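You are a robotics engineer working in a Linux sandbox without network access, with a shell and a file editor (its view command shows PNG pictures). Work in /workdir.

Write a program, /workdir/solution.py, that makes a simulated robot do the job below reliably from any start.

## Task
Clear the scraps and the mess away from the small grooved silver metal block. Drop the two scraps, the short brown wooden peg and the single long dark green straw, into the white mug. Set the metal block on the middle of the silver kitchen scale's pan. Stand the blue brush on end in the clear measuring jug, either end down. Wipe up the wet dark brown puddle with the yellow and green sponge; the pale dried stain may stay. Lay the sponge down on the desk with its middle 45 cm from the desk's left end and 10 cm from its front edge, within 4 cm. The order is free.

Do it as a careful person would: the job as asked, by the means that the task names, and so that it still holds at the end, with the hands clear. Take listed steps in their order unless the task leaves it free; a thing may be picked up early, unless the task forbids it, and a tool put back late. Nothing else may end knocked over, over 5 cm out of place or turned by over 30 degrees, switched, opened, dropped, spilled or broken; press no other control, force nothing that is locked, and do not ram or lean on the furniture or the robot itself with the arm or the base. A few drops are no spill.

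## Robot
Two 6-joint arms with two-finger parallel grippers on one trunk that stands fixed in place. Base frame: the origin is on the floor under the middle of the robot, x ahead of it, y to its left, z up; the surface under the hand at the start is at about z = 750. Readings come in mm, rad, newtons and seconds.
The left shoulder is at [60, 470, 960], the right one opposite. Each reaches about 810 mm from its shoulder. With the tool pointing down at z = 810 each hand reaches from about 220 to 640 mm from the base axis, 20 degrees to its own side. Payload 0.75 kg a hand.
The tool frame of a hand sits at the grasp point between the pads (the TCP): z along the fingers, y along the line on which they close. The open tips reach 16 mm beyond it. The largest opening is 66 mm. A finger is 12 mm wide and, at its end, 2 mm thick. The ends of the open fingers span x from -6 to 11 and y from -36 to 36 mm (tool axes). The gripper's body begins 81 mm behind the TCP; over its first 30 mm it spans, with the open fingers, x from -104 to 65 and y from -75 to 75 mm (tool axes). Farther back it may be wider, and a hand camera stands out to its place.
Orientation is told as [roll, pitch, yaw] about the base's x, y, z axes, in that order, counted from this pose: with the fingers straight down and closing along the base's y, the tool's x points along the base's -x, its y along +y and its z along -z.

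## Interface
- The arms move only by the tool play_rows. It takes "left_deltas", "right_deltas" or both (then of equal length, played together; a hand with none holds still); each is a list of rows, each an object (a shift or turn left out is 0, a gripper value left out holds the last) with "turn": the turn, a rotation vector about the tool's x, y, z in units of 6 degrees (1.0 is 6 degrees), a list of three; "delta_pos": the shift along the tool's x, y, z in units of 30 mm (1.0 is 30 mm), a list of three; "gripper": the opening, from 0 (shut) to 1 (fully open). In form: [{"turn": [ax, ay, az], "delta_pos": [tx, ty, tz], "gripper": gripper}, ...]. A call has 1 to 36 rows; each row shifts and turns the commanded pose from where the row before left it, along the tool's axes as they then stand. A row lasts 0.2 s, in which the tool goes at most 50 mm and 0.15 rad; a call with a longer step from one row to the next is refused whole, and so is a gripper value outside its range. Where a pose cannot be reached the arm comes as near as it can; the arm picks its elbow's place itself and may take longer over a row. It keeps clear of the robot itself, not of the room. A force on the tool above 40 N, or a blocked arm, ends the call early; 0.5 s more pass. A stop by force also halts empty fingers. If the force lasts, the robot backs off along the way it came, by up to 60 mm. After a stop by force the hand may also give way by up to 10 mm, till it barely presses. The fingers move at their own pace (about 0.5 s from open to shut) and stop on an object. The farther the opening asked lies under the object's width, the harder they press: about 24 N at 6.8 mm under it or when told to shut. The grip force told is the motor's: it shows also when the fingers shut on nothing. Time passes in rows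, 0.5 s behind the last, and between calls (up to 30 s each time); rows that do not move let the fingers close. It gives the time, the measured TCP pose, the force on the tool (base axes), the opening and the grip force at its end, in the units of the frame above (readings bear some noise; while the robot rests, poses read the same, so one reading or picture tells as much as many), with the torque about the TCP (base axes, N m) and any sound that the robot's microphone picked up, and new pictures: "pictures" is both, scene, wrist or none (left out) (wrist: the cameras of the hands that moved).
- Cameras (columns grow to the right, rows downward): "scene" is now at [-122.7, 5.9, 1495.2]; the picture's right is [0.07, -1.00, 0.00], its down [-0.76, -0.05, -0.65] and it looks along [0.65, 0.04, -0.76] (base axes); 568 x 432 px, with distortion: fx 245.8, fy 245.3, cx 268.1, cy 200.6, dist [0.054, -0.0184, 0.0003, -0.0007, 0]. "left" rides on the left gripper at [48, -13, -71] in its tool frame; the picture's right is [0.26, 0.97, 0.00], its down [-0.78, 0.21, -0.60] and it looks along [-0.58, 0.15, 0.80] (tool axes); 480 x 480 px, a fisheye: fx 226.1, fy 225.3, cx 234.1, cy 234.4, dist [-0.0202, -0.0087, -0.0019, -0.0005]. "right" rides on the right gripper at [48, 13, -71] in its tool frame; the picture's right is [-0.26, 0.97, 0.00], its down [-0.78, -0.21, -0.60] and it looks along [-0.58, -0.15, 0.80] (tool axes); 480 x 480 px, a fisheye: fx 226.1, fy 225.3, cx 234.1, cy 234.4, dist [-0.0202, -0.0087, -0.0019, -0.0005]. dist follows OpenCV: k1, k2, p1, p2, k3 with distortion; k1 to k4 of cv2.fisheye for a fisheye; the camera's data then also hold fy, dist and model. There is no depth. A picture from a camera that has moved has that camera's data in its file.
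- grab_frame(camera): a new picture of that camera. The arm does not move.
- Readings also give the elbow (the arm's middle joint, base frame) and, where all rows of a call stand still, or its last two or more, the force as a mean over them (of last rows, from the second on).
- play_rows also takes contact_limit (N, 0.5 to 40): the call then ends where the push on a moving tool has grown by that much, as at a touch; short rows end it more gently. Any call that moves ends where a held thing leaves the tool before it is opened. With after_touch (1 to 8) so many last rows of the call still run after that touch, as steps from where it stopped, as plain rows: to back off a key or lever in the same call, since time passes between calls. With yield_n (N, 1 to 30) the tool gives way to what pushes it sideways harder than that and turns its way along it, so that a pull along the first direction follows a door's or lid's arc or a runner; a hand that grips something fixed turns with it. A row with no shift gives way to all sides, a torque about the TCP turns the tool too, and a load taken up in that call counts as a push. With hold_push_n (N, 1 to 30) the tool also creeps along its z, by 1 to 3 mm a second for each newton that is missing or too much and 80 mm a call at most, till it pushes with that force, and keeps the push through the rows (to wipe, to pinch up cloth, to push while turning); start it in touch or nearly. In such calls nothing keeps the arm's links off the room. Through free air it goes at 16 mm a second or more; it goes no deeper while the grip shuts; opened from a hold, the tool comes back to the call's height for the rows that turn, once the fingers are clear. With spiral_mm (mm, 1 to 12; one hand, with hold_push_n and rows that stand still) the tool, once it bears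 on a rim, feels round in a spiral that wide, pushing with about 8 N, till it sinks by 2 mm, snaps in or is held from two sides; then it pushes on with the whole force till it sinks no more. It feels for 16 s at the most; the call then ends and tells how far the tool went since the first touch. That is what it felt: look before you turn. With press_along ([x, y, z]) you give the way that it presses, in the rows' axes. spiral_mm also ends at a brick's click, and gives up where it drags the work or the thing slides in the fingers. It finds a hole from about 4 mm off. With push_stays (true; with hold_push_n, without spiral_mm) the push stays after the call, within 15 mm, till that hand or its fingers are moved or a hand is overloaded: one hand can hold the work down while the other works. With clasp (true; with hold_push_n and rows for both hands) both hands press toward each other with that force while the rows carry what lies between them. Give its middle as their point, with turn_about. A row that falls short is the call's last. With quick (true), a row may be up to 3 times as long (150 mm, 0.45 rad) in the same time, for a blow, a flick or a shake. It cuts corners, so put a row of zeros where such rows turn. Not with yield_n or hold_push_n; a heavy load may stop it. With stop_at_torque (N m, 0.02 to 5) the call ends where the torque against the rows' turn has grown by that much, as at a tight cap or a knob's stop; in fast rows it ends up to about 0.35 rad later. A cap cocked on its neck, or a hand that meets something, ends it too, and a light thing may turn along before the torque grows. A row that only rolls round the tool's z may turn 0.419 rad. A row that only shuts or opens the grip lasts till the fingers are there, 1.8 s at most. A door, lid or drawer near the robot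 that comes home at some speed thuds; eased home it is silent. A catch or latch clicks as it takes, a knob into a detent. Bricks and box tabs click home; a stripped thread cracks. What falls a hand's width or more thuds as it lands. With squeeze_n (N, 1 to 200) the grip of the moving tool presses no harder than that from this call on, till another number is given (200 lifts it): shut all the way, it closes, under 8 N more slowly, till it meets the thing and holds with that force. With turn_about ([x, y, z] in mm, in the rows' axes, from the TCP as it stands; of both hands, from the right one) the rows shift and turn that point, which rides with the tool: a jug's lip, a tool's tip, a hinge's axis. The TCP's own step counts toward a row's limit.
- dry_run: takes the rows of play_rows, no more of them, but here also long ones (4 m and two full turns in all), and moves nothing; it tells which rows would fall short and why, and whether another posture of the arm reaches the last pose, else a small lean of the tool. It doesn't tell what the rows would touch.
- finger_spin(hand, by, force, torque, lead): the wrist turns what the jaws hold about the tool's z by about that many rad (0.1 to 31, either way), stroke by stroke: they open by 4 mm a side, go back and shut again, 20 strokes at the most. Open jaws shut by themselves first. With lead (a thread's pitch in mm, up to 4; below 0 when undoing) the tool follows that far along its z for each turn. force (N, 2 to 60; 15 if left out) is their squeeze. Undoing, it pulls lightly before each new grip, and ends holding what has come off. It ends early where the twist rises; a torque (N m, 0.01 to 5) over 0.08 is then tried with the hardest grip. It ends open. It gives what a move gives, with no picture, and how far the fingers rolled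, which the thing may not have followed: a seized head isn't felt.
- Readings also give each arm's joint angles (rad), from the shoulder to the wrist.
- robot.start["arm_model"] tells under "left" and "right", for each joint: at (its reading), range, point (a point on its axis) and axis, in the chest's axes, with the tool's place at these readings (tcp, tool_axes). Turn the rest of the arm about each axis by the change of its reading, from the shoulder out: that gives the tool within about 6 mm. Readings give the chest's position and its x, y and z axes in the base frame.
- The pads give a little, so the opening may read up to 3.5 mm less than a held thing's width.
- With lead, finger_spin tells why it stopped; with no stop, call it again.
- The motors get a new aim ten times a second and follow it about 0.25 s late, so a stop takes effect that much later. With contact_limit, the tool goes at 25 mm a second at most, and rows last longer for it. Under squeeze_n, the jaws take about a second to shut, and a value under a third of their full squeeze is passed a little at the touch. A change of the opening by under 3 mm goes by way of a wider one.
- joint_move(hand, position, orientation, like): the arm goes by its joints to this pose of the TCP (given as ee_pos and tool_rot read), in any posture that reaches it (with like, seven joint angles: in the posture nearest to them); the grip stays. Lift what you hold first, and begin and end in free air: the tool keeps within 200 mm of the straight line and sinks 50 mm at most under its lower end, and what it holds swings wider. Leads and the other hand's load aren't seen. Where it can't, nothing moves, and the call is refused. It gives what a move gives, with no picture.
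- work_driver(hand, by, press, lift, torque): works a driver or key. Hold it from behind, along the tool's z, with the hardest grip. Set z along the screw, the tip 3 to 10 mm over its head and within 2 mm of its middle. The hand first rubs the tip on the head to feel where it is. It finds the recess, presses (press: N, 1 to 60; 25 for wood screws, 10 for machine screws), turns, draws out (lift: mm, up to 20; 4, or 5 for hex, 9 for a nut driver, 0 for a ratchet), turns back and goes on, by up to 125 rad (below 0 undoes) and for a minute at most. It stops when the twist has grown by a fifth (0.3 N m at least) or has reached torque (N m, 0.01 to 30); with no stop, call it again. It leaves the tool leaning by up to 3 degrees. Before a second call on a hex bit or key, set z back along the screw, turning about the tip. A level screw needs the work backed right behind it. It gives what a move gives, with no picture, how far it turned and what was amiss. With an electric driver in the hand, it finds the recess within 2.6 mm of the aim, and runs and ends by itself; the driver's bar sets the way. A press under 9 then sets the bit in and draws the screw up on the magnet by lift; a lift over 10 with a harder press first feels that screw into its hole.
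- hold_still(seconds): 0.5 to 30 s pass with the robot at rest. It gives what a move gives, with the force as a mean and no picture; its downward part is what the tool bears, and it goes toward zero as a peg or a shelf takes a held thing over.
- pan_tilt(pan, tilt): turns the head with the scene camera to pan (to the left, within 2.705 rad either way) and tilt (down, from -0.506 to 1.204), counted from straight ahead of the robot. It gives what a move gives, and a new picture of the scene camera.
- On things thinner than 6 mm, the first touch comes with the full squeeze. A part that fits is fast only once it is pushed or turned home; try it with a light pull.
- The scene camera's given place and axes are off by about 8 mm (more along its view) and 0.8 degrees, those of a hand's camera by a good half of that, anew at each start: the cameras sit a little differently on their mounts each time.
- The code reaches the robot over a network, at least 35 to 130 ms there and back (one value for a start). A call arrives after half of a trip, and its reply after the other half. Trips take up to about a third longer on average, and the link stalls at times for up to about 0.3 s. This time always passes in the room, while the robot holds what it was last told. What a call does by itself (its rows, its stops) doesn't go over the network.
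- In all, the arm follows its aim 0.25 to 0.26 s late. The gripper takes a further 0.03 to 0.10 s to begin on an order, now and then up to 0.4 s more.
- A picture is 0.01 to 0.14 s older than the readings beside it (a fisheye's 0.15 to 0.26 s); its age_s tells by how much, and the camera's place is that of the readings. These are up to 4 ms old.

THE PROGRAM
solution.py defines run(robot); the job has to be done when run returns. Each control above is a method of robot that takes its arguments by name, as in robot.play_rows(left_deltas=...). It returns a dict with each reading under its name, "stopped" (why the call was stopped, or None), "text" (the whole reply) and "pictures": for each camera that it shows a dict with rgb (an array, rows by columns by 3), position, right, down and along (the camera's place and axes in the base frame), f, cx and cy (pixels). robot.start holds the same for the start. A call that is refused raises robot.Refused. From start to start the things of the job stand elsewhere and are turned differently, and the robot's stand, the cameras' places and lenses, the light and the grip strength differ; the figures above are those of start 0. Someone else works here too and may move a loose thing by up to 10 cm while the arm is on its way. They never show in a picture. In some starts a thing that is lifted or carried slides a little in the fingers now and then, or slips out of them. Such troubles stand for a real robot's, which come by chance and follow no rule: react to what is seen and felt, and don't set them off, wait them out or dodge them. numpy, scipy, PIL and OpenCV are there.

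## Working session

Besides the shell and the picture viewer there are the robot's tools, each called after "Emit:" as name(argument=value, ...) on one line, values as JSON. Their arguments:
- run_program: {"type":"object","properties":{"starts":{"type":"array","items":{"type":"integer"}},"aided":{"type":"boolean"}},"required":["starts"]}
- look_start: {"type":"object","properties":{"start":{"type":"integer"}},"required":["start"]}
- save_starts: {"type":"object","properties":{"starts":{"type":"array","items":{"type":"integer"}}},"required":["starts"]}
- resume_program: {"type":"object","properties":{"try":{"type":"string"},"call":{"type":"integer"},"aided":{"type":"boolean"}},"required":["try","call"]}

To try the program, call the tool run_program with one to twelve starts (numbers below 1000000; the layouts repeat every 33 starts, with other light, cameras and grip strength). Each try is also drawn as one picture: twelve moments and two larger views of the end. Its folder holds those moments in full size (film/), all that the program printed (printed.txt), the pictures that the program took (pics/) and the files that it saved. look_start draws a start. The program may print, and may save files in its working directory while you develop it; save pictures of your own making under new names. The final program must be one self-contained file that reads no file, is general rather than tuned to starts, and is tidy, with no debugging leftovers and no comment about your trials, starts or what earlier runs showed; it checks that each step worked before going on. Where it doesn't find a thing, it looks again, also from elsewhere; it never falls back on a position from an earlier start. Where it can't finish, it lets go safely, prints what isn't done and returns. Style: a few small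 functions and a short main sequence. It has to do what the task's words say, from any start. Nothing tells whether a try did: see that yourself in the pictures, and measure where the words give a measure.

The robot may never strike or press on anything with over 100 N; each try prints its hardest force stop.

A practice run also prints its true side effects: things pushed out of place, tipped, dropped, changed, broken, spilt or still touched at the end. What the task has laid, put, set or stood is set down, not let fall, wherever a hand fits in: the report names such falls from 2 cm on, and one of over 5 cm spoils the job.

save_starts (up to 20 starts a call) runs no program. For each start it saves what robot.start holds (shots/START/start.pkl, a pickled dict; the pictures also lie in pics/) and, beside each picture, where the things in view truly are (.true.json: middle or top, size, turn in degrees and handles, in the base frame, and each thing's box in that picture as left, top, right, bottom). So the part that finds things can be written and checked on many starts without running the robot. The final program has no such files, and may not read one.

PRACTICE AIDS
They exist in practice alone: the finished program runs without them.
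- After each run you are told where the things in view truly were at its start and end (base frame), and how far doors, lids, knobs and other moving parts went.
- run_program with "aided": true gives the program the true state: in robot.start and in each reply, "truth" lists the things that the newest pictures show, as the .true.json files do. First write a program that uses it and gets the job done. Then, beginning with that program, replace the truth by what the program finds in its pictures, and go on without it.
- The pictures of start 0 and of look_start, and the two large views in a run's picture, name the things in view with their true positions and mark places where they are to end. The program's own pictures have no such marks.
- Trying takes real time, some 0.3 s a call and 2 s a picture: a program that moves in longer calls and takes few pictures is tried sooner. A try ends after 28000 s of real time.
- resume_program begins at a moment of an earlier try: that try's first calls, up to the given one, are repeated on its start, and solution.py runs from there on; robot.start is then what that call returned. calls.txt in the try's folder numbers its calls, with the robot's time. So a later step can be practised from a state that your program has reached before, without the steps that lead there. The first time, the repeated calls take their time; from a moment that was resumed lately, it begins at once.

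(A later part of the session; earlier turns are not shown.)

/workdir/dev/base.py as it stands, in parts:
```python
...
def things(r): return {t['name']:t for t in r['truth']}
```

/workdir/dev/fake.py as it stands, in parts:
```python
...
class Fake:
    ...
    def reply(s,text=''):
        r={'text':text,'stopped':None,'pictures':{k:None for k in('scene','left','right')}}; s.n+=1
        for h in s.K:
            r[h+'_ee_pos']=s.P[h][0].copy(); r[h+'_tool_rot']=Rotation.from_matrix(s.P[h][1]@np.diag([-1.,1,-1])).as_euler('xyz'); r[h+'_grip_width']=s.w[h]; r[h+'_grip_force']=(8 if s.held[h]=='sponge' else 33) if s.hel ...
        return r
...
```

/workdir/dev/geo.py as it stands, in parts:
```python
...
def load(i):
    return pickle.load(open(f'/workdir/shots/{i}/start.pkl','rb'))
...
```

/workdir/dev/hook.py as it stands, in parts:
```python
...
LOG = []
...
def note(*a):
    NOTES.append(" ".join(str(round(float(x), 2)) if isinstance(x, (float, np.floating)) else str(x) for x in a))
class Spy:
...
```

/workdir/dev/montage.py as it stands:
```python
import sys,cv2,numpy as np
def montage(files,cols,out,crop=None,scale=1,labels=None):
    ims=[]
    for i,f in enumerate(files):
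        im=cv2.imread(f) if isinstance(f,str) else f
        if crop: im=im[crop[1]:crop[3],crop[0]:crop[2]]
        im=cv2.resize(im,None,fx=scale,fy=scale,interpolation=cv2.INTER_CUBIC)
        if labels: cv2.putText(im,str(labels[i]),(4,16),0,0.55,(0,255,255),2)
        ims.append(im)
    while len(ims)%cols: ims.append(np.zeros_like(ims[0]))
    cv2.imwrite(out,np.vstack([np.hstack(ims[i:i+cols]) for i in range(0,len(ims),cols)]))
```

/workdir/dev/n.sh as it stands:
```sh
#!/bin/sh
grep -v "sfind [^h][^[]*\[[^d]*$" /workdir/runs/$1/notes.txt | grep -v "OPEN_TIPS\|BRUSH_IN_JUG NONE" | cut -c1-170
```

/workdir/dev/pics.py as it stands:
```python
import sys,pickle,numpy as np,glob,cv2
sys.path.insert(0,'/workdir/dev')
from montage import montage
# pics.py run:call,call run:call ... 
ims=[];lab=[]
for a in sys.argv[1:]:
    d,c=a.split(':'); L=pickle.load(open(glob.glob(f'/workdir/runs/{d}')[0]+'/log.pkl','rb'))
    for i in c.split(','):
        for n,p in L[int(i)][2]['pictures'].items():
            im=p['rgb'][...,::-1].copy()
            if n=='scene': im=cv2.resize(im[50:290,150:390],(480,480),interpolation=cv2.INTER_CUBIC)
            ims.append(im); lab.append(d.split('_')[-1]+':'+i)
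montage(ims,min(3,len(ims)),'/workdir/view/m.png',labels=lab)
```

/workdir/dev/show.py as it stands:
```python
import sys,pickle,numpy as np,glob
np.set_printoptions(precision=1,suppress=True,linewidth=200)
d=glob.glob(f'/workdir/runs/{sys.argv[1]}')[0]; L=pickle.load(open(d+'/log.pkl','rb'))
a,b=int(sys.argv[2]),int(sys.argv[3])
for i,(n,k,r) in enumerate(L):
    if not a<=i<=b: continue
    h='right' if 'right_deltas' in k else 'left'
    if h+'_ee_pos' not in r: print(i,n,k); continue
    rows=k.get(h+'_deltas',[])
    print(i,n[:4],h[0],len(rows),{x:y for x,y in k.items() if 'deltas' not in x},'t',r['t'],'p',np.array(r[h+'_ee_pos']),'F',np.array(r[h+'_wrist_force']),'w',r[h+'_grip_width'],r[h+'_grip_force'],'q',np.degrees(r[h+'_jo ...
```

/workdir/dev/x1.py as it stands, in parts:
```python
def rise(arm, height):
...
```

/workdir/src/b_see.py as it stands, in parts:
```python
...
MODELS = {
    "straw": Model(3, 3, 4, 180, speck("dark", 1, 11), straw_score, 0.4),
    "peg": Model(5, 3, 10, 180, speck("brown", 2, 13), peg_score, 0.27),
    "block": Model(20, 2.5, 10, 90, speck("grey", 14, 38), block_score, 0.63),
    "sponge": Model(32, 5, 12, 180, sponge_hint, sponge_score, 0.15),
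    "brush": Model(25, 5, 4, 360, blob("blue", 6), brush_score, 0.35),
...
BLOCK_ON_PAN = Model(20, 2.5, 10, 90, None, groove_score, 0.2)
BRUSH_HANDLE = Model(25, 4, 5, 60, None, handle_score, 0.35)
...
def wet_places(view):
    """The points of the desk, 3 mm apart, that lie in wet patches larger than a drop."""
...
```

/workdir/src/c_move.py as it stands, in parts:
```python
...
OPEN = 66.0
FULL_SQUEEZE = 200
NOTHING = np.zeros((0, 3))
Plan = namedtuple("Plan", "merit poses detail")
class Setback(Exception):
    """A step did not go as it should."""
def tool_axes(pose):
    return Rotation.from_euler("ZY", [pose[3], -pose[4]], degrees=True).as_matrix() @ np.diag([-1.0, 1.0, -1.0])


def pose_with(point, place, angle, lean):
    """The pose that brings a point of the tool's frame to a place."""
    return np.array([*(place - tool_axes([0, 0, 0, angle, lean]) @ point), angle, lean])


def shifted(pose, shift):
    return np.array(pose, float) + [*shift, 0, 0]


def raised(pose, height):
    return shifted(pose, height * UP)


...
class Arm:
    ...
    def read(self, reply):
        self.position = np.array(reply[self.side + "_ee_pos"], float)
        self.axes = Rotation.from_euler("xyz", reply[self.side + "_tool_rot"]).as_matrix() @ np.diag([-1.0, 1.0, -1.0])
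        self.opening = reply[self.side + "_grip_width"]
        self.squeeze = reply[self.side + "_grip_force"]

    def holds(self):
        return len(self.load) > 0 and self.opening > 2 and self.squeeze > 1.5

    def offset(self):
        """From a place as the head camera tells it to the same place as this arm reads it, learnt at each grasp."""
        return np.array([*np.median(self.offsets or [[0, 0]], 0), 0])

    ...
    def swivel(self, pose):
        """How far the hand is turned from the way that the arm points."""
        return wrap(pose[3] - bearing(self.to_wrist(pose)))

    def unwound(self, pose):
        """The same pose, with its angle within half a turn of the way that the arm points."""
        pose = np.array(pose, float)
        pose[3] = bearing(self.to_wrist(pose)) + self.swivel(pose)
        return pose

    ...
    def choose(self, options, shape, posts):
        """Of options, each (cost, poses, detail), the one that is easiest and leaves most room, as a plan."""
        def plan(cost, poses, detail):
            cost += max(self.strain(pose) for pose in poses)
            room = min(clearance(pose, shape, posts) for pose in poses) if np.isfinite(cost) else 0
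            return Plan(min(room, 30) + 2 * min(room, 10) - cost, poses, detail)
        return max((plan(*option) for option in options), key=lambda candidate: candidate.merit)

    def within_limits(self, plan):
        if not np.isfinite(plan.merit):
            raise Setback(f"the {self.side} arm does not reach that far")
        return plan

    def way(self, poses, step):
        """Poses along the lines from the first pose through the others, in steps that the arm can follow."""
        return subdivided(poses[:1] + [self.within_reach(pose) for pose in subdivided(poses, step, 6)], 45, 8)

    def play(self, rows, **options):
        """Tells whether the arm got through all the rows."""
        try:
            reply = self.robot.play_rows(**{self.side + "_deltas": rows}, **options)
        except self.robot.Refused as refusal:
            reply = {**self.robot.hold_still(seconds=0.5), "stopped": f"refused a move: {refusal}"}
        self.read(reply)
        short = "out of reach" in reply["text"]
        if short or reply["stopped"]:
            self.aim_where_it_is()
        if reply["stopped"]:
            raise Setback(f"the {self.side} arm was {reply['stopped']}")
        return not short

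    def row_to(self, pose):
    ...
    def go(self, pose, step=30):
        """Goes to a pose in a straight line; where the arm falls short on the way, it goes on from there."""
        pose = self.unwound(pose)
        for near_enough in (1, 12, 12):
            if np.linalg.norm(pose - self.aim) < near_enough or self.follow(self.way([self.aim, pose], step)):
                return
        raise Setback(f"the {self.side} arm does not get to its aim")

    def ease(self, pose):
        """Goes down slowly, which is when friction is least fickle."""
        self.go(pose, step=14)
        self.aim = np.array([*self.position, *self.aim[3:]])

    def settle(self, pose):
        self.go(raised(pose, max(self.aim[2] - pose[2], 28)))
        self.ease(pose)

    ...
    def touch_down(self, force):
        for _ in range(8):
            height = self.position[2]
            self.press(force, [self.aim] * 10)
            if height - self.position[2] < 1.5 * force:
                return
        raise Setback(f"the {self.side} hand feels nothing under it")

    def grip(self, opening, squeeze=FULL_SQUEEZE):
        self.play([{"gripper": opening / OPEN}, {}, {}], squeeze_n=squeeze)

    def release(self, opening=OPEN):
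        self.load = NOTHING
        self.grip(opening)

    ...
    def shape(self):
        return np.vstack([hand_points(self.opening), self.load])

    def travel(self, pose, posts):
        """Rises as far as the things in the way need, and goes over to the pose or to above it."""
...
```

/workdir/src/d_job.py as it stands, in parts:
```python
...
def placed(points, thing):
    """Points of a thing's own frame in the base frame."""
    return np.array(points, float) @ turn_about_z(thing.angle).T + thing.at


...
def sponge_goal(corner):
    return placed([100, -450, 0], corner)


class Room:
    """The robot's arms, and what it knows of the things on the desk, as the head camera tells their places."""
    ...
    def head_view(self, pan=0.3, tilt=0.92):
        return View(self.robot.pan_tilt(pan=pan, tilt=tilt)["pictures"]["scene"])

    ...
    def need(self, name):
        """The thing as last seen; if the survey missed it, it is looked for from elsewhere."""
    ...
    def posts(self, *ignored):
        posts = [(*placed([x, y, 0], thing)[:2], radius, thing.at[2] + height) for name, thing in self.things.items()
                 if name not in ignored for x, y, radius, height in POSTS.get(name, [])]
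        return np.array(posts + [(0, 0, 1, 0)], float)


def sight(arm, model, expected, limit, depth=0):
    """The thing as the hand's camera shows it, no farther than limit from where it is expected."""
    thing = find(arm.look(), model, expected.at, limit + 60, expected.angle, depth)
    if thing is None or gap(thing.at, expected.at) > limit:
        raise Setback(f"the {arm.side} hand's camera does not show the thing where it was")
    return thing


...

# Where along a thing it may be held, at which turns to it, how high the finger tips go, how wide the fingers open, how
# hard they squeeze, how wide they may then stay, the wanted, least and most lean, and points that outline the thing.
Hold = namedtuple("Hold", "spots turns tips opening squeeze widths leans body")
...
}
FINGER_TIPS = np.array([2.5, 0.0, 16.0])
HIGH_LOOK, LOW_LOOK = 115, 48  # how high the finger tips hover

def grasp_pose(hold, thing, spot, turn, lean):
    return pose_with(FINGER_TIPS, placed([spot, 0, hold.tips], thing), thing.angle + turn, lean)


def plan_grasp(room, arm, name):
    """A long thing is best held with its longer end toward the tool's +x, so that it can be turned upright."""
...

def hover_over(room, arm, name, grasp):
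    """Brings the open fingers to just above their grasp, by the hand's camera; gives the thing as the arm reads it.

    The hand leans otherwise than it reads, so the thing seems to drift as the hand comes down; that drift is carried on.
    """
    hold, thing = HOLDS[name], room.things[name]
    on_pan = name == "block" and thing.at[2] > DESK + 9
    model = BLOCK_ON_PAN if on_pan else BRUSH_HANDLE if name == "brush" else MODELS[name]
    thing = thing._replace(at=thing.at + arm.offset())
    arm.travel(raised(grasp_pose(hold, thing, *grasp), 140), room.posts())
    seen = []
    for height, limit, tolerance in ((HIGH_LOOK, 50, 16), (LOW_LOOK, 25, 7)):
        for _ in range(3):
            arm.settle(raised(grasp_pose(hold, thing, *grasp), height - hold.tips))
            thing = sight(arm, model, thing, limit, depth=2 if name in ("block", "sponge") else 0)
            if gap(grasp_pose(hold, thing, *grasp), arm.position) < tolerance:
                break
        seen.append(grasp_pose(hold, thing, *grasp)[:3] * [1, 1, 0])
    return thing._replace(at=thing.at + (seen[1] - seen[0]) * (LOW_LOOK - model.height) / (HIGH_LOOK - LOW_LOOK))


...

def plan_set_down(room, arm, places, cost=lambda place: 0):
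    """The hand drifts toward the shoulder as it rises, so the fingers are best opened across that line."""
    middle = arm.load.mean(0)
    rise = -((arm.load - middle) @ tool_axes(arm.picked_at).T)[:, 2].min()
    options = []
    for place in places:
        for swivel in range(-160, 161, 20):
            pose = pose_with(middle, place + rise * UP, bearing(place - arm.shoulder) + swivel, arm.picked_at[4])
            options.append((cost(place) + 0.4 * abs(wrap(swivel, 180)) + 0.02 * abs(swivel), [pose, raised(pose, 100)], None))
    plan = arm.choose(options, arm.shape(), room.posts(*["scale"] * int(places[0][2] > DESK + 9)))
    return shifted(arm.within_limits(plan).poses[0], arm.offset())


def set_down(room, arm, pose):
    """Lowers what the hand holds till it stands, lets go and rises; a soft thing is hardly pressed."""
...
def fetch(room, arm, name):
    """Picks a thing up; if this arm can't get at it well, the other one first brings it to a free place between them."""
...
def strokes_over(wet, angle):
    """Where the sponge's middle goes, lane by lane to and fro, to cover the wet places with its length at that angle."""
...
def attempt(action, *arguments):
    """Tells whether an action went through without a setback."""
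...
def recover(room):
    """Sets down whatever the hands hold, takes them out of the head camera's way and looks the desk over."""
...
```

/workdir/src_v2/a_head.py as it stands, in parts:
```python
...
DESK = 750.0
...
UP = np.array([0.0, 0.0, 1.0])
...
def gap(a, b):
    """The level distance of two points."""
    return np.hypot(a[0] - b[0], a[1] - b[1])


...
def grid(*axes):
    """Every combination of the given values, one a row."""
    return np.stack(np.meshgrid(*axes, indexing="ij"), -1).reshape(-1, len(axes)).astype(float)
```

View /workdir/view/m.png

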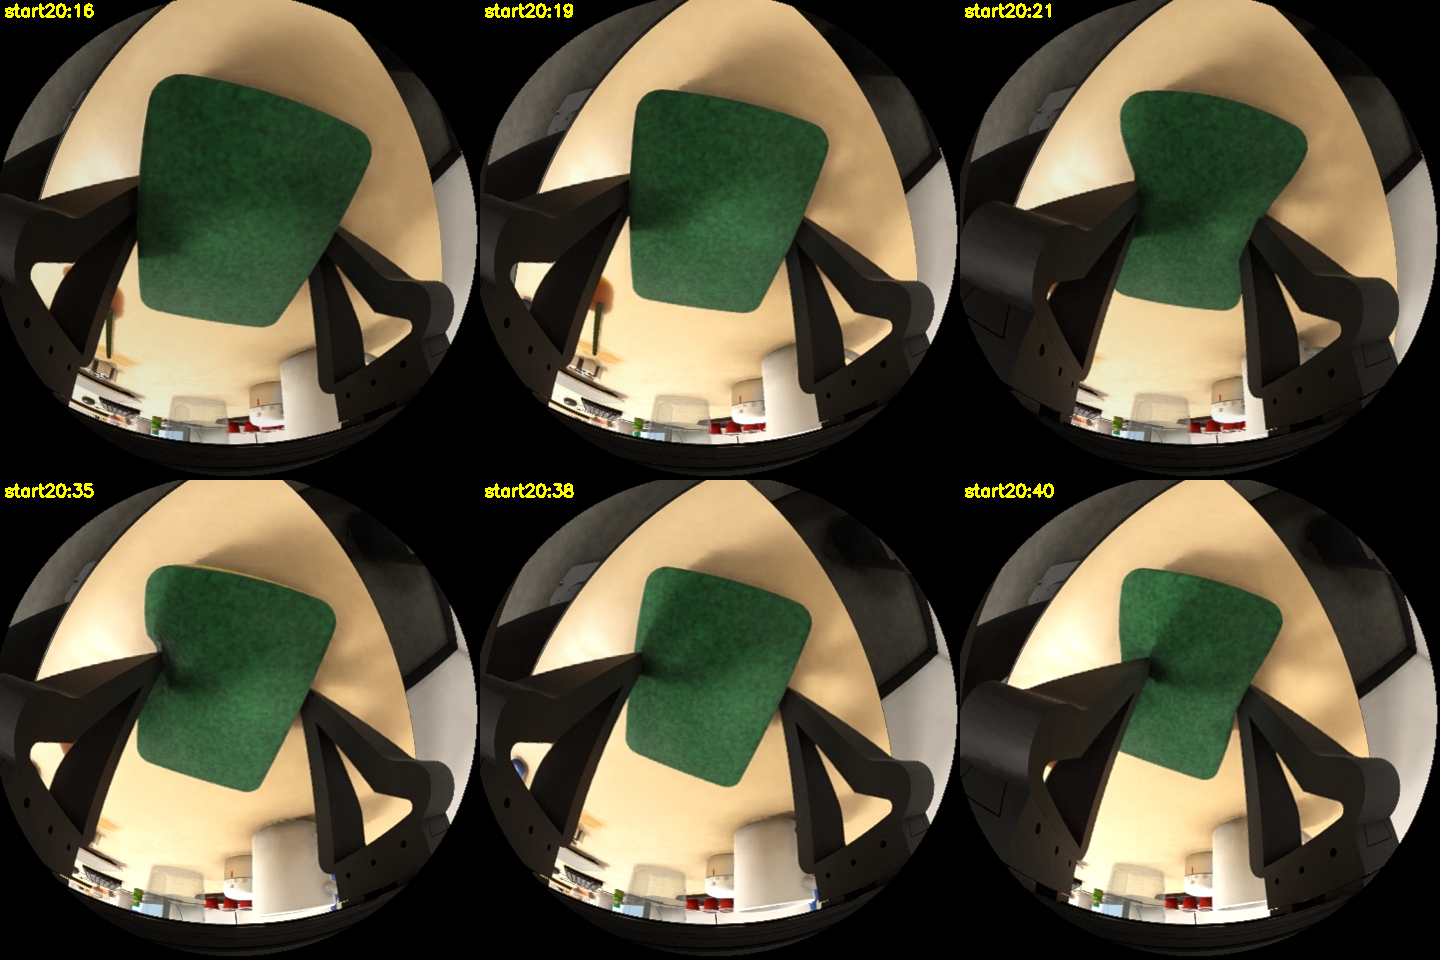

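```bash
cd /workdir; cp -r src src_v3; python - <<'E'
import re
p='src/c_move.py'; s=open(p).read()
s=s.replace('''        """Tells whether the arm got through all the rows."""
''','''        """Tells whether the arm got through all the rows. A soft thing that gives way is at times reported as lost."""
''')
s=s.replace('''        if reply["stopped"]:
            raise Setback(f"the {self.side} arm was {reply['stopped']}")
        return not short
''','''        if reply["stopped"] and not ("left the tool" in reply["stopped"] and self.holds()):
            raise Setback(f"the {self.side} arm was {reply['stopped']}")
        return not (short or reply["stopped"])
''')
s=s.replace('''    def grip(self, opening, squeeze=FULL_SQUEEZE):
        self.play([{"gripper": opening / OPEN}, {}, {}], squeeze_n=squeeze)
''','''    def rise(self, height):
        """Takes the push off the hand and lifts it by so little, step by step, as friction holds it back at first."""
        top = self.position[2] + height
        self.go(raised(self.aim, height + 4), step=8)
        for _ in range(10):
            if self.position[2] < top - 1.5:
                self.go(raised(self.aim, top - self.position[2]), step=8)
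        self.aim = np.array([*self.position, *self.aim[3:]])

    def grip(self, opening):
        any(self.play([{"gripper": opening / OPEN}, {}, {}]) for _ in range(4))
''')
s=s.replace('''FULL_SQUEEZE = 200
''','')
open(p,'w').write(s)

p='src/d_job.py'; s=open(p).read()
a=s.index('# Where along a thing it may be held'); b=s.index('FINGER_TIPS = ')
s=s[:a]+'''Hold = namedtuple("Hold", [
    "spots", "turns",  # where along a thing it may be held, and at which turns to it
    "leans",  # the wanted, least and most lean
    "opening", "closing", "widths",  # how far the fingers open and close, and how wide the thing then keeps them
    "astride", "tips",  # how high above its foot they may touch down, and how far they then rise
    "body"])  # points that outline it
HOLDS = {
    "block": Hold([0], [0, 90, 180, 270], (0, -20, 25), 60, 0, (33, 42), 16, 3, grid([-19, 19], [-19, 19], [0, 20])),
    "peg": Hold([0, -8, 8], [0, 180], (0, -20, 30), 28, 0, (4, 12), 16, 0, grid([-25, 0, 25], [0], [4])),
    "straw": Hold([-30, 30, -40, 40, -50, 50], [0, 180], (-15, -25, 25), 26, 0, (2, 10), 16, 0,
                  grid([-61, -30, 0, 30, 61], [0], [3])),
    "sponge": Hold([0, -12, 12], [0, 180], (0, -20, 20), OPEN, 36, (30, 50), 9, 12, grid([-45, 0, 45], [-30, 30], [0, 32])),
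    "brush": Hold([-85], [0, 180], (-15, -20, 20), 44, 0, (19, 29), 16, 4,
                  [(x, 0, np.interp(x, [-125, -65, 20, 100], [15, 18, 27, 36])) for x in range(-125, 120, 12)] + [(125, 0, 21)]),
}
'''+s[b:]
s=s.replace("placed([spot, 0, hold.tips], thing), thing.angle + turn, lean)","placed([spot, 0, 0], thing), thing.angle + turn, lean)")
s=s.replace("def grasp_pose(hold, thing, spot, turn, lean):\n",'def grasp_pose(thing, spot, turn, lean):\n    """The pose with the finger tips down on both sides of the thing."""\n')
s=s.replace("grasp_pose(hold, thing","grasp_pose(thing")
a=s.index('def hover_over'); b=s.index('def plan_set_down')
s=s[:a]+'''def sight_close(room, arm, name, expected, limit):
    on_pan = name == "block" and room.things[name].at[2] > DESK + 9
    model = BLOCK_ON_PAN if on_pan else BRUSH_HANDLE if name == "brush" else MODELS[name]
    return sight(arm, model, expected, limit, depth=2 if name in ("block", "sponge") else 0)


def hover_over(room, arm, name, grasp):
    """Brings the open fingers to just above their grasp, by the hand's camera; gives the thing as the arm reads it.

    The hand leans otherwise than it reads, so the thing seems to drift as the hand comes down; that drift is carried on.
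    """
    thing = room.things[name]._replace(at=room.things[name].at + arm.offset())
    arm.travel(raised(grasp_pose(thing, *grasp), 140), room.posts())
    seen = []
    for height, limit, tolerance in ((HIGH_LOOK, 50, 16), (LOW_LOOK, 25, 7)):
        for _ in range(3):
            arm.settle(raised(grasp_pose(thing, *grasp), height))
            thing = sight_close(room, arm, name, thing, limit)
            if gap(grasp_pose(thing, *grasp), arm.position) < tolerance:
                break
        seen.append(grasp_pose(thing, *grasp)[:3] * [1, 1, 0])
    return thing._replace(at=thing.at + (seen[1] - seen[0]) * (LOW_LOOK - MODELS[name].height) / (HIGH_LOOK - LOW_LOOK))


def get_astride(room, arm, name, grasp):
    """Lowers the open fingers till they touch down beside the thing; if they land on it, they look and try again."""
    thing = hover_over(room, arm, name, grasp)
    arm.grip(HOLDS[name].opening)
    for _ in range(4):
        pose = grasp_pose(thing, *grasp)
        arm.ease(raised(pose, 36))
        arm.ease(raised(pose, 16))
        arm.touch_down(4)
        if arm.position[2] < pose[2] + HOLDS[name].astride:
            return thing._replace(at=thing.at + (arm.position[2] - pose[2]) * UP)
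        arm.go(raised(arm.aim, 40), step=14)
        arm.ease(raised(pose, 36))
        thing = sight_close(room, arm, name, thing, 25)
        arm.go(raised(grasp_pose(thing, *grasp), 64))
    raise Setback(f"the fingers do not get down beside the {name}")


def pick(room, arm, name):
    hold, grasp = HOLDS[name], arm.within_limits(plan_grasp(room, arm, name)).detail
    arm.release()
    thing = get_astride(room, arm, name, grasp)
    arm.load = (placed(hold.body, thing) - raised(arm.aim, hold.tips)[:3]) @ tool_axes(arm.aim)
    arm.rise(hold.tips)
    arm.picked_at = arm.aim
    arm.grip(hold.closing)
    if not (hold.widths[0] < arm.opening < hold.widths[1] and arm.holds()):
        arm.release(hold.opening)
        raise Setback(f"the fingers missed the {name}")
    arm.offsets.append((thing.at - room.things.pop(name).at)[:2])


'''+s[b:]
open(p,'w').write(s)
E
cat > dev/x2.py <<'E'

def _run(robot):
    room = Room(robot); recover(room); arm = room.left
    n = int(robot.start["left_ee_pos"][0] * 10) % 1
    fetch(room, arm, "sponge")
    wet = room.wet
    sole = arm.load[::2].mean(0)
    options = []
    for angle in range(-180, 180, 15):
        poses = [pose_with(sole, place, angle, arm.picked_at[4]) for place in strokes_over(wet, angle)]
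        options.append((0.5 * len(poses) + 0.02 * abs(arm.swivel(poses[0])), poses[::8] + poses[1::8], poses))
    plan = arm.within_limits(arm.choose(options, arm.shape(), room.posts()))
    poses = [shifted(pose, arm.offset()) for pose in plan.detail]
    for k in range(4):
        arm.travel(raised(poses[0], 60), room.posts())
        arm.settle(raised(poses[0], 30))
        arm.ease(raised(poses[0], 12))
        arm.touch_down(2)
        for pose in poses[1:3]:
            attempt(arm.press, 2, arm.way([arm.aim, arm.unwound(raised(pose, arm.aim[2] - pose[2]))], 8))
            note("  stroke", arm.position, LOG[-1][2]["left_wrist_force"], arm.opening, arm.squeeze)
        robot.grab_frame(camera="left"); note("PIC", Spy.n)
        arm.travel([330, 60, 900, arm.aim[3], 0], room.posts())
        wet_places(room.head_view()); note("PIC", Spy.n)
    set_down(room, arm, plan_set_down(room, arm, [sponge_goal(room.need("desk's corner"))]))
    recover(room)
E
dev/build.sh dev/hook.py dev/x2.py
```

```text
1124 solution.py
```

Emit:
run_program(starts=[20,22,3], aided=true)

```text
start 20: the program ran to its end; ended at 148 s after 83 calls; force stops 0; side effects: none; picture: runs/020_start20/film.png
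truly, at the start (base frame, mm): dowel middle [364.0, 25.0, 754.0], turned -90.0 degrees; mug middle [490.0, 361.0, 797.0], turned 92.0 degrees; long drinking straw middle [319.0, 218.0, 753.0], turned 20.0 degrees; aluminium offcut middle [351.0, 99.0, 760.0], turned 138.0 degrees; kitchen scale pan top [398.0, -110.0, 768.0], turned -90.0 degrees; dish brush middle [240.0, 60.0, 770.0], turned -90.0 degrees; measuring jug middle [527.0, 102.0, 822.0], turned 143.0 degrees; sponge middle [299.0, 404.0, 766.0]; desk front strip top [340.0, -450.0, 750.0], turned -90.0 degrees; kitchen scale tare button middle [294.0, -165.0, 769.0], slid to -0.0 (shut 0.0, open 2.0); kitchen scale middle [380.0, -110.0, 759.0], turned -90.0 degrees; dial middle [540.0, 250.0, 798.0], turned to 0.0 degrees (shut 0.0, open 355.0); kitchen timer middle [540.0, 250.0, 767.0], turned -90.0 degrees; short stirring straw middle [688.0, 262.0, 794.0], turned -90.0 degrees
truly, at the end (base frame, mm): dowel middle [367.0, 20.0, 755.0], turned -94.0 degrees; mug middle [490.0, 361.0, 797.0], turned 92.0 degrees; long drinking straw middle [339.0, 222.0, 753.0], turned -170.0 degrees; aluminium offcut middle [360.0, 104.0, 760.0], turned 132.0 degrees; kitchen scale pan top [398.0, -110.0, 768.0], turned -90.0 degrees; dish brush middle [240.0, 60.0, 770.0], turned -90.0 degrees; measuring jug middle [527.0, 102.0, 822.0], turned 143.0 degrees; sponge middle [320.0, 58.0, 770.0]; desk front strip top [340.0, -450.0, 750.0], turned -90.0 degrees; control key middle [505.0, -368.0, 770.0], slid to -0.0 (shut 0.0, open 3.0); function key middle [514.0, -392.0, 770.0], slid to -0.0 (shut 0.0, open 3.0); alt key middle [522.0, -415.0, 770.0], slid to -0.0 (shut 0.0, open 3.0); shift key middle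 [525.0, -368.0, 771.0], slid to -0.0 (shut 0.0, open 3.0); kitchen scale tare button middle [294.0, -165.0, 769.0], slid to -0.0 (shut 0.0, open 2.0); letter z key middle [536.0, -397.0, 771.0], slid to -0.0 (shut 0.0, open 3.0); letter x key middle [542.0, -415.0, 771.0], slid to -0.0 (shut 0.0, open 3.0)
truly, parts that move: kitchen scale tare button slides from 0 (shut) to 2 (open) mm: -0 at the start, -0 to -0 on the way, -0 at the end; dial turns from 0 (shut) to 355 (open) degrees: 0 at the start, 0 to 0 on the way, 0 at the end; control key slides from 0 (shut) to 3 (open) mm: -0 at the start, -0 to -0 on the way, -0 at the end; function key slides from 0 (shut) to 3 (open) mm: -0 at the start, -0 to -0 on the way, -0 at the end; alt key slides from 0 (shut) to 3 (open) mm: -0 at the start, -0 to -0 on the way, -0 at the end; shift key slides from 0 (shut) to 3 (open) mm: -0 at the start, -0 to -0 on the way, -0 at the end; letter z key slides from 0 (shut) to 3 (open) mm: -0 at the start, -0 to -0 on the way, -0 at the end; letter x key slides from 0 (shut) to 3 (open) mm: -0 at the start, -0 to -0 on the way, -0 at the end

start 22: the program crashed; ended at 61 s after 40 calls; force stops 0; side effects: sponge is still touched; sponge was laid on the spill, not wiped over it; picture: runs/020_start22/film.png
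truly, at the start (base frame, mm): dowel middle [364.0, 75.0, 754.0], turned -90.0 degrees; mug middle [446.0, 315.0, 797.0], turned -101.0 degrees; long drinking straw middle [319.0, 268.0, 753.0], turned 20.0 degrees; aluminium offcut middle [368.0, 159.0, 760.0], turned -31.0 degrees; kitchen scale pan top [398.0, -60.0, 768.0], turned -90.0 degrees; dish brush middle [240.0, 110.0, 770.0], turned -90.0 degrees; measuring jug middle [528.0, 150.0, 822.0], turned -3.0 degrees; sponge middle [454.0, 433.0, 766.0]; desk front strip top [340.0, -400.0, 750.0], turned -90.0 degrees; dial middle [540.0, 300.0, 798.0], turned to 0.0 degrees (shut 0.0, open 355.0); kitchen timer middle [540.0, 300.0, 767.0], turned -90.0 degrees
truly, at the end (base frame, mm): dowel middle [364.0, 75.0, 754.0], turned -90.0 degrees; mug middle [445.0, 314.0, 797.0], turned -99.0 degrees; long drinking straw middle [319.0, 268.0, 753.0], turned 20.0 degrees; aluminium offcut middle [368.0, 159.0, 760.0], turned -31.0 degrees; kitchen scale pan top [398.0, -60.0, 768.0], turned -90.0 degrees; dish brush middle [240.0, 110.0, 770.0], turned -90.0 degrees; measuring jug middle [528.0, 150.0, 822.0], turned -3.0 degrees; sponge middle [470.0, 441.0, 772.0]; desk front strip top [340.0, -400.0, 750.0], turned -90.0 degrees; dial middle [540.0, 300.0, 798.0], turned to 0.0 degrees (shut 0.0, open 355.0); kitchen timer middle [540.0, 300.0, 767.0], turned -90.0 degrees; teaspoon middle [680.0, 430.0, 757.0], turned -20.0 degrees; straw pot middle [700.0, 300.0, 780.0], turned -90.0 degrees; short stirring straw middle [712.0, 312.0, 794.0], turned -90.0 degrees; drink bottle middle [850.0, 450.0, 856.0], turned -90.0 degrees; lid middle [850.0, 450.0, 958.0], turned -90.0 degrees
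truly, parts that move: dial turns from 0 (shut) to 355 (open) degrees: 0 at the start, 0 to 0 on the way, 0 at the end; alt key slides from 0 (shut) to 3 (open) mm: -0 at the start, -0 to -0 on the way, -0 at the end; function key slides from 0 (shut) to 3 (open) mm: -0 at the start, -0 to -0 on the way, -0 at the end; control key slides from 0 (shut) to 3 (open) mm: -0 at the start, -0 to -0 on the way, -0 at the end; space key slides from 0 (shut) to 3 (open) mm: -0 at the start, -0 to -0 on the way, -0 at the end; letter z key slides from 0 (shut) to 3 (open) mm: -0 at the start, -0 to -0 on the way, -0 at the end; letter x key slides from 0 (shut) to 3 (open) mm: -0 at the start, -0 to -0 on the way, -0 at the end
Traceback (most recent call last):
  File "solution.py", line 1095, in run
    _run(spy)
    ~~~~^^^^^
  File "solution.py", line 1103, in _run
    fetch(room, arm, "sponge")
    ~~~~~^^^^^^^^^^^^^^^^^^^^^
  File "solution.py", line 832, in fetch
    pick(room, arm, name)
    ~~~~^^^^^^^^^^^^^^^^^
  File "solution.py", line 1080, in new
    r = old(*a, **k); after(r, *a, **k); return r
  File "solution.py", line 788, in pick
    thing = get_astride(room, arm, name, grasp)
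  File "solution.py", line 782, in get_astride
    raise Setback(f"the fingers do not get down beside the {name}")
<run_path>.Setback: the fingers do not get down beside the sponge

start 3: the program ran to its end; ended at 143 s after 77 calls; force stops 0; side effects: none; picture: runs/020_start3/film.png
truly, at the start (base frame, mm): dowel middle [414.0, -25.0, 754.0], turned -90.0 degrees; mug middle [484.0, 216.0, 797.0], turned -85.0 degrees; long drinking straw middle [369.0, 168.0, 753.0], turned 20.0 degrees; aluminium offcut middle [425.0, 39.0, 760.0], turned -160.0 degrees; kitchen scale pan top [448.0, -160.0, 768.0], turned -90.0 degrees; dish brush middle [290.0, 10.0, 770.0], turned -90.0 degrees; measuring jug middle [603.0, 72.0, 822.0], turned -177.0 degrees; sponge middle [437.0, 352.0, 766.0]; desk front strip top [390.0, -500.0, 750.0], turned -90.0 degrees; kitchen scale tare button middle [344.0, -215.0, 769.0], slid to -0.0 (shut 0.0, open 2.0); kitchen scale middle [430.0, -160.0, 759.0], turned -90.0 degrees; dial middle [590.0, 200.0, 798.0], turned to 0.0 degrees (shut 0.0, open 355.0)
truly, at the end (base frame, mm): dowel middle [413.0, -25.0, 755.0], turned -90.0 degrees; mug middle [484.0, 216.0, 797.0], turned -85.0 degrees; long drinking straw middle [415.0, 170.0, 753.0], turned 26.0 degrees; aluminium offcut middle [425.0, 39.0, 760.0], turned -160.0 degrees; kitchen scale pan top [448.0, -160.0, 768.0], turned -90.0 degrees; dish brush middle [290.0, 10.0, 770.0], turned -90.0 degrees; measuring jug middle [603.0, 72.0, 822.0], turned -177.0 degrees; sponge middle [372.0, 2.0, 771.0]; desk front strip top [390.0, -500.0, 750.0], turned -90.0 degrees; kitchen scale tare button middle [344.0, -215.0, 769.0], slid to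 -0.0 (shut 0.0, open 2.0); control key middle [555.0, -418.0, 770.0], slid to -0.0 (shut 0.0, open 3.0); function key middle [564.0, -443.0, 770.0], slid to -0.0 (shut 0.0, open 3.0); alt key middle [572.0, -465.0, 770.0], slid to -0.0 (shut 0.0, open 3.0); shift key middle [575.0, -418.0, 771.0], slid to -0.0 (shut 0.0, open 3.0)
truly, parts that move: kitchen scale tare button slides from 0 (shut) to 2 (open) mm: -0 at the start, -0 to -0 on the way, -0 at the end; dial turns from 0 (shut) to 355 (open) degrees: 0 at the start, 0 to 0 on the way, 0 at the end; control key slides from 0 (shut) to 3 (open) mm: -0 at the start, -0 to -0 on the way, -0 at the end; function key slides from 0 (shut) to 3 (open) mm: -0 at the start, -0 to -0 on the way, -0 at the end; alt key slides from 0 (shut) to 3 (open) mm: -0 at the start, -0 to -0 on the way, -0 at the end; shift key slides from 0 (shut) to 3 (open) mm: -0 at the start, -0 to -0 on the way, -0 at the end; top desk pedestal drawer slides from 0 (shut) to 455 (open) mm: 0 at the start, 0 to 0 on the way, 0 at the end
```

```bash
cd /workdir; for s in 20 22 3; do echo == $s; dev/n.sh 020_start$s | head -100 | cut -c1-130; done
```

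```text
== 20
   #3 wet 202 [253. 252.] [301. 300.]
#3 SURVEY t 6.9 ['block', 'brush', 'peg', 'sponge', 'straw'] wet 202
   plan left 48.69 [297.2 399.1 766.  -58.8   0. ] room 51.09 
   plan right -inf [299.9 394.6 764.2 -58.8 -20. ] room 35.15 
   plan left 48.69 [297.2 399.1 766.  -58.8   0. ] room 51.09 
   #8 wfind sponge  [301.4 399.9 749.4] -52.8 0.71 d [ 5.5 -1.4]
   #11 wfind sponge  [299.5 400.8 749.4] -52.8 0.64 d [-1.9  0.9]
#16 touch left [301.1 398.9 765.8] load low 749.77
#19 STOP stopped in row 2 (left hand): the held thing left the tool; the commanded pose is now the measured one
#20 STOP stopped in row 3 (left hand): the held thing left the tool; the commanded pose is now the measured one
#21 STOP stopped in row 3 (left hand): the held thing left the tool; the commanded pose is now the measured one
#22 STOP stopped in row 3 (left hand): the held thing left the tool; the commanded pose is now the measured one
#22 PICKED sponge left w 37.8 7.4 offset [ 3.2 -0.3]
   plan left 26.26 [252.4 273.1 778.  -90.    0. ] room 11.15 
#23 STOP stopped in row 3 (left hand): the held thing left the tool; the commanded pose is now the measured one
#30 touch left [255.6 273.  776.7] load low 748.56
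  stroke [300.9 274.7 774. ] [-10.4, 5.0, 8.6] 37.2 7.9
  stroke [265.  271.1 771.1] [11.7, -5.2, 6.7] 37.5 9.0
PIC 33
   #36 wet 0
PIC 36
#42 touch left [255.  273.4 776. ] load low 747.73
  stroke [301.5 273.3 774.2] [-10.6, 5.6, 7.8] 37.2 7.8
  stroke [265.3 271.  770.9] [10.9, -6.1, 6.2] 37.5 8.9
PIC 45
   #48 wet 0
PIC 48
#54 touch left [254.3 273.5 776. ] load low 747.58
  stroke [302.2 273.  773.9] [-10.1, 5.1, 7.6] 37.2 7.7
  stroke [265.4 270.7 770.8] [12.0, -5.2, 4.9] 37.5 8.8
PIC 57
   #60 wet 0
PIC 60
#66 touch left [253.9 272.6 775.3] load low 746.94
  stroke [302.5 272.9 774.1] [-10.9, 5.1, 7.7] 37.2 8.1
  stroke [265.9 270.9 771. ] [11.7, -6.6, 6.0] 37.5 9.3
PIC 69
   #72 wet 0
PIC 72
   plan left 0.42 [314.5  48.5 778.  -58.9   0. ] room 0.14 
#78 touch left [315.9  48.1 777.2] load low 748.76
   #83 wet 0
#83 SURVEY t 148.4 ['block', 'brush', 'peg', 'sponge', 'straw'] wet 0
cpu 18.25
== 22
   #3 wet 210 [259. 303.] [307. 354.]
#3 SURVEY t 4.5 ['block', 'brush', 'peg', 'sponge', 'straw'] wet 210
   plan left -66.6 [462.7 433.  765.3  -4.6 -10. ] room -21.2 
   plan right -inf [465.3 432.7 764.2  -4.6 -20. ] room -23.2 
   plan left -66.6 [462.7 433.  765.3  -4.6 -10. ] room -21.2 
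   #7 wfind sponge  [447.9 426.3 748.4] 6.8 0.74 d [-9.6 -7.1]
   #10 wfind sponge  [451.4 432.3 744.1] 7.4 0.71 d [3.5 6. ]
#14 touch left [457.3 434.2 777.3] load low 761.9
   #17 wfind sponge  [457.7 435.7 744.3] 10.8 0.65 d [5.6 2. ]
#21 touch left [464.8 436.7 774.2] load low 758.82
   #24 wfind sponge  [464.7 438.2 745.3] 9.2 0.67 d [6.9 2.5]
#28 touch left [471.  439.7 774.6] load low 759.21
   #31 wfind sponge  [474.  441.4 744.3] 9.6 0.66 d [9.3 3.2]
#36 touch left [478.3 442.3 769.2] load low 753.88
   #39 wfind sponge  [473.1 443.1 746.2] 7.2 0.67 d [-0.9  1.7]
cpu 13.2
== 3
   #3 wet 194 [292. 219.] [337. 264.]
#3 SURVEY t 7.9 ['block', 'brush', 'peg', 'sponge', 'straw'] wet 194
   plan left -5.6 [421.  364.5 765.7  17.   -5. ] room -1.15 
   plan right -inf [424.7 365.7 764.2  17.  -20. ] room -4.62 
   plan left -5.6 [421.  364.5 765.7  17.   -5. ] room -1.15 
   #7 wfind sponge  [425.8 347.9 759. ] 21.4 0.81 d [  8.5 -15.5]
   #10 wfind sponge  [434.6 350.4 750.4] 21.8 0.77 d [8.8 2.5]
   #13 wfind sponge  [434.7 350.8 749.9] 21.4 0.77 d [0.1 0.4]
#18 touch left [439.4 352.8 766.8] load low 751.11
#22 STOP stopped in row 3 (left hand): the held thing left the tool; the commanded pose is now the measured one
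#23 PICKED sponge left w 37.2 6.5 offset [ 19.6 -11.9]
   plan left 21.26 [339.2 244.4 777.7  90.   -5. ] room 9.27 
#29 touch left [359.9 232.5 779.3] load low 750.8
  stroke [315.2 232.1 771.5] [15.7, -8.2, 5.4] 37.9 7.5
  stroke [346.6 232.8 773.5] [-14.3, 7.4, 10.4] 37.8 8.0
PIC 32
   #35 wet 0
PIC 35
#40 touch left [359.5 233.  779.2] load low 750.55
  stroke [314.4 232.  771.8] [15.6, -8.2, 4.2] 37.9 8.2
  stroke [347.5 232.5 773.3] [-14.6, 8.3, 9.3] 37.8 8.0
PIC 43
   #46 wet 0
PIC 46
#51 touch left [359.7 233.7 779.3] load low 750.95
  stroke [314.4 231.9 771.7] [14.9, -7.9, 4.5] 37.9 8.0
  stroke [347.3 232.2 773.3] [-14.4, 7.8, 9.5] 37.7 8.3
PIC 54
   #57 wet 0
PIC 57
#62 touch left [360.  233.5 778.7] load low 750.2
  stroke [314.3 232.6 771.7] [14.7, -8.0, 3.3] 37.9 8.2
  stroke [347.4 232.6 773.3] [-13.9, 7.4, 8.8] 37.7 8.0
PIC 65
   #68 wet 0
PIC 68
   plan left 15.3 [352.2  14.5 777.7 -37.5  -5. ] room 9.77 
#73 touch left [373.4   2.8 781.8] load low 753.2
   #77 wet 0
#77 SURVEY t 143.4 ['block', 'brush', 'peg', 'sponge', 'straw'] wet 0
cpu 18.57
```

```bash
cd /workdir; python dev/pics.py 020_start22:10,17,24,39 020_start20:33,36;  python dev/show.py 020_start22 7 40 | sed 's/np.float64//g; s/.press_along.: [^]]*\]//' | cut -c1-170; python dev/show.py 020_start20 16 24 | sed 's/np.float64//g; s/.press_along.: [^]]*\]//' | cut -c1-170
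```

```text
7 grab_frame {'camera': 'left'}
8 play l 2 {} t 19.9 p [452.  427.5 873.5] F [16.1 -2.5 -1.2] w 66.1 0.1 q [ 5. 23. 96.  2. 72. 11.] 
9 play l 6 {} t 21.7 p [455.7 427.7 812.5] F [4.3 1.  7.8] w 65.8 0.0 q [  5.  28. 100.   2.  61.  10.] 
10 grab_frame {'camera': 'left'}
11 play l 3 {} t 23.6 p [454.6 427.9 810.8] F [3.  0.2 6.2] w 65.8 0.1 q [  5.  28. 100.   2.  61.  10.] 
12 play l 2 {} t 24.7 p [455.8 433.8 794. ] F [ 4.9 -0.7  5.6] w 66.1 0.1 q [  4.  31. 100.   3.  58.  10.] 
13 play l 2 {} t 25.7 p [457.2 434.3 777.5] F [ 0.4 -0.4 10.4] w 66.1 0.1 q [  4.  33. 101.   3.  56.  10.] 
14 play l 10 {'hold_push_n': 4, } t 28.3 p [457.3 434.2 777.3] F [-0.1 -0.9  9.3] w 66.1 0.1 q [  4.  33. 101.   3.  56.   9.] 
15 play l 3 {} t 29.5 p [447.1 435.6 798.3] F [-0.1 -1.3 -9.5] w 66.1 0.1 q [  4.  30. 101.   2.  61.  10.] 
16 play l 2 {} t 30.5 p [454.7 435.  795. ] F [-0.9  0.4  5.5] w 66.1 0.1 q [  4.  30. 101.   2.  59.  10.] 
17 grab_frame {'camera': 'left'}
18 play l 1 {} t 32.1 p [453.9 436.3 803.1] F [-3.1 -0.8 -9.7] w 66.1 0.0 q [ 4. 31. 99.  3. 63. 12.] 
19 play l 2 {} t 33.1 p [463.5 435.9 795.1] F [ 3.5 -0.6  6.6] w 66.1 0.1 q [ 4. 31. 99.  3. 59. 12.] 
20 play l 2 {} t 34.0 p [463.8 437.2 775.6] F [ 5.5 -1.5  6. ] w 66.1 0.2 q [ 3. 34. 99.  3. 57. 12.] 
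21 play l 10 {'hold_push_n': 4, } t 36.6 p [464.8 436.7 774.2] F [-0.3  0.3 10.1] w 66.1 0.1 q [ 3. 34. 99.  3. 56. 11.] 
22 play l 3 {} t 37.8 p [454.6 437.8 793.9] F [ 0.4  0.  -9.4] w 66.1 0.1 q [ 3. 32. 99.  3. 61. 12.] 
23 play l 2 {} t 38.8 p [462.  437.1 793.1] F [ 2.8 -0.4  5.7] w 66.1 0.1 q [ 3. 32. 99.  3. 59. 12.] 
24 grab_frame {'camera': 'left'}
25 play l 2 {} t 40.6 p [460.6 439.5 805.9] F [-3.1 -0.2 -9.5] w 66.1 0.1 q [ 3. 31. 97.  2. 64. 11.] 
26 play l 2 {} t 41.6 p [469.  439.4 798.5] F [ 4.7 -1.4  5.9] w 66.1 0.1 q [ 3. 32. 97.  2. 61. 11.] 
27 play l 2 {} t 42.6 p [469.3 439.9 775.1] F [-0.6 -0.4  6.4] w 66.1 0.1 q [ 3. 35. 97.  2. 58. 11.] 
28 play l 10 {'hold_push_n': 4, } t 45.2 p [471.  439.7 774.6] F [-5.2 -0.5 10.4] w 66.1 0.1 q [ 3. 35. 97.  3. 57. 10.] 
29 play l 3 {} t 46.4 p [461.2 441.  793.4] F [ 4.2 -0.6 -9.7] w 66.1 0.1 q [ 3. 33. 97.  2. 62. 11.] 
30 play l 2 {} t 47.4 p [468.3 440.7 792.4] F [ 5.3 -0.3  5.3] w 66.1 0.0 q [ 3. 32. 97.  2. 60. 11.] 
31 grab_frame {'camera': 'left'}
32 play l 2 {} t 49.4 p [468.4 440.5 803.6] F [-3.3 -0.7 -8.9] w 66.1 0.1 q [ 3. 33. 95.  2. 65. 11.] 
33 play l 2 {} t 50.4 p [476.5 440.4 796.4] F [-8.   0.1  5. ] w 66.1 0.0 q [ 3. 34. 94.  3. 62. 11.] 
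34 play l 2 {} t 51.4 p [477.2 441.8 775.5] F [-9.3 -0.5  5.3] w 66.1 0.1 q [ 3. 36. 94.  3. 59. 11.] 
35 play l 10 {'hold_push_n': 4, } t 54.0 p [478.3 442.3 769.2] F [-7.7  0.4  9.1] w 66.1 0.2 q [ 3. 37. 94.  3. 59. 10.] 
36 play l 10 {'hold_push_n': 4, } t 56.6 p [478.3 442.3 769.2] F [-7.7 -0.4 11.7] w 66.1 0.1 q [ 3. 37. 94.  3. 59. 10.] 
37 play l 3 {} t 57.8 p [471.6 443.2 787.5] F [ 4.6 -1.1 -9.4] w 66.1 0.1 q [ 3. 35. 94.  3. 63. 11.] 
38 play l 1 {} t 58.5 p [475.6 442.8 787.2] F [ 6.2 -0.1  0.9] w 66.1 0.1 q [ 3. 35. 94.  3. 61. 11.] 
39 grab_frame {'camera': 'left'}
40 play l 2 {} t 60.6 p [471.8 444.5 810.7] F [-3.1  0.3 -8.9] w 66.1 0.0 q [ 3. 32. 93.  2. 67.  9.] 
16 play l 10 {'hold_push_n': 4, } t 33.2 p [301.1 398.9 765.8] F [-0.7 -0.3  9.6] w 65.7 0.0 q [ 16.  13. 143.   0.  23. -36.] 
17 play l 2 {} t 34.2 p [295.6 400.3 774.2] F [  3.4  -1.1 -11.1] w 66.0 0.0 q [ 16.  11. 143.   0.  27. -36.] 
18 play l 1 {} t 35.0 p [295.5 400.7 777.5] F [  4.   -1.4 -10.7] w 66.0 0.0 q [ 16.  10. 143.   0.  28. -36.] 
19 play l 3 {} t 36.5 p [295.1 400.3 778.9] F [-1.8 -1.1  0.2] w 40.9 5.7 q [ 17.  10. 143.  -0.  28. -36.] stopped in row 2 (left hand): the held thing left the tool; th
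20 play l 3 {} t 37.5 p [294.3 400.4 778.9] F [-1.6 -0.1 -0.1] w 40.6 5.5 q [ 17.  10. 143.  -0.  28. -36.] stopped in row 3 (left hand): the held thing left the tool; th
21 play l 3 {} t 38.5 p [294.3 400.  779. ] F [-1.9  0.  -0.2] w 40.6 5.8 q [ 17.  10. 143.  -0.  28. -36.] stopped in row 3 (left hand): the held thing left the tool; th
22 play l 3 {} t 39.7 p [294.4 399.9 779. ] F [1.1 0.  0.3] w 37.8 7.4 q [ 17.  10. 143.   0.  28. -37.] stopped in row 3 (left hand): the held thing left the tool; the c
23 play l 5 {} t 40.9 p [294.  400.5 797.4] F [ 0.5 -1.8  6.2] w 37.8 6.8 q [ 17.   6. 142.  -1.  33. -36.] stopped in row 3 (left hand): the held thing left the tool; th
24 play l 4 {} t 42.2 p [287.8 402.5 859.6] F [  1.2   0.7 -10. ] w 36.9 7.0 q [ 17.  -6. 139.  -1.  49. -36.] 
```

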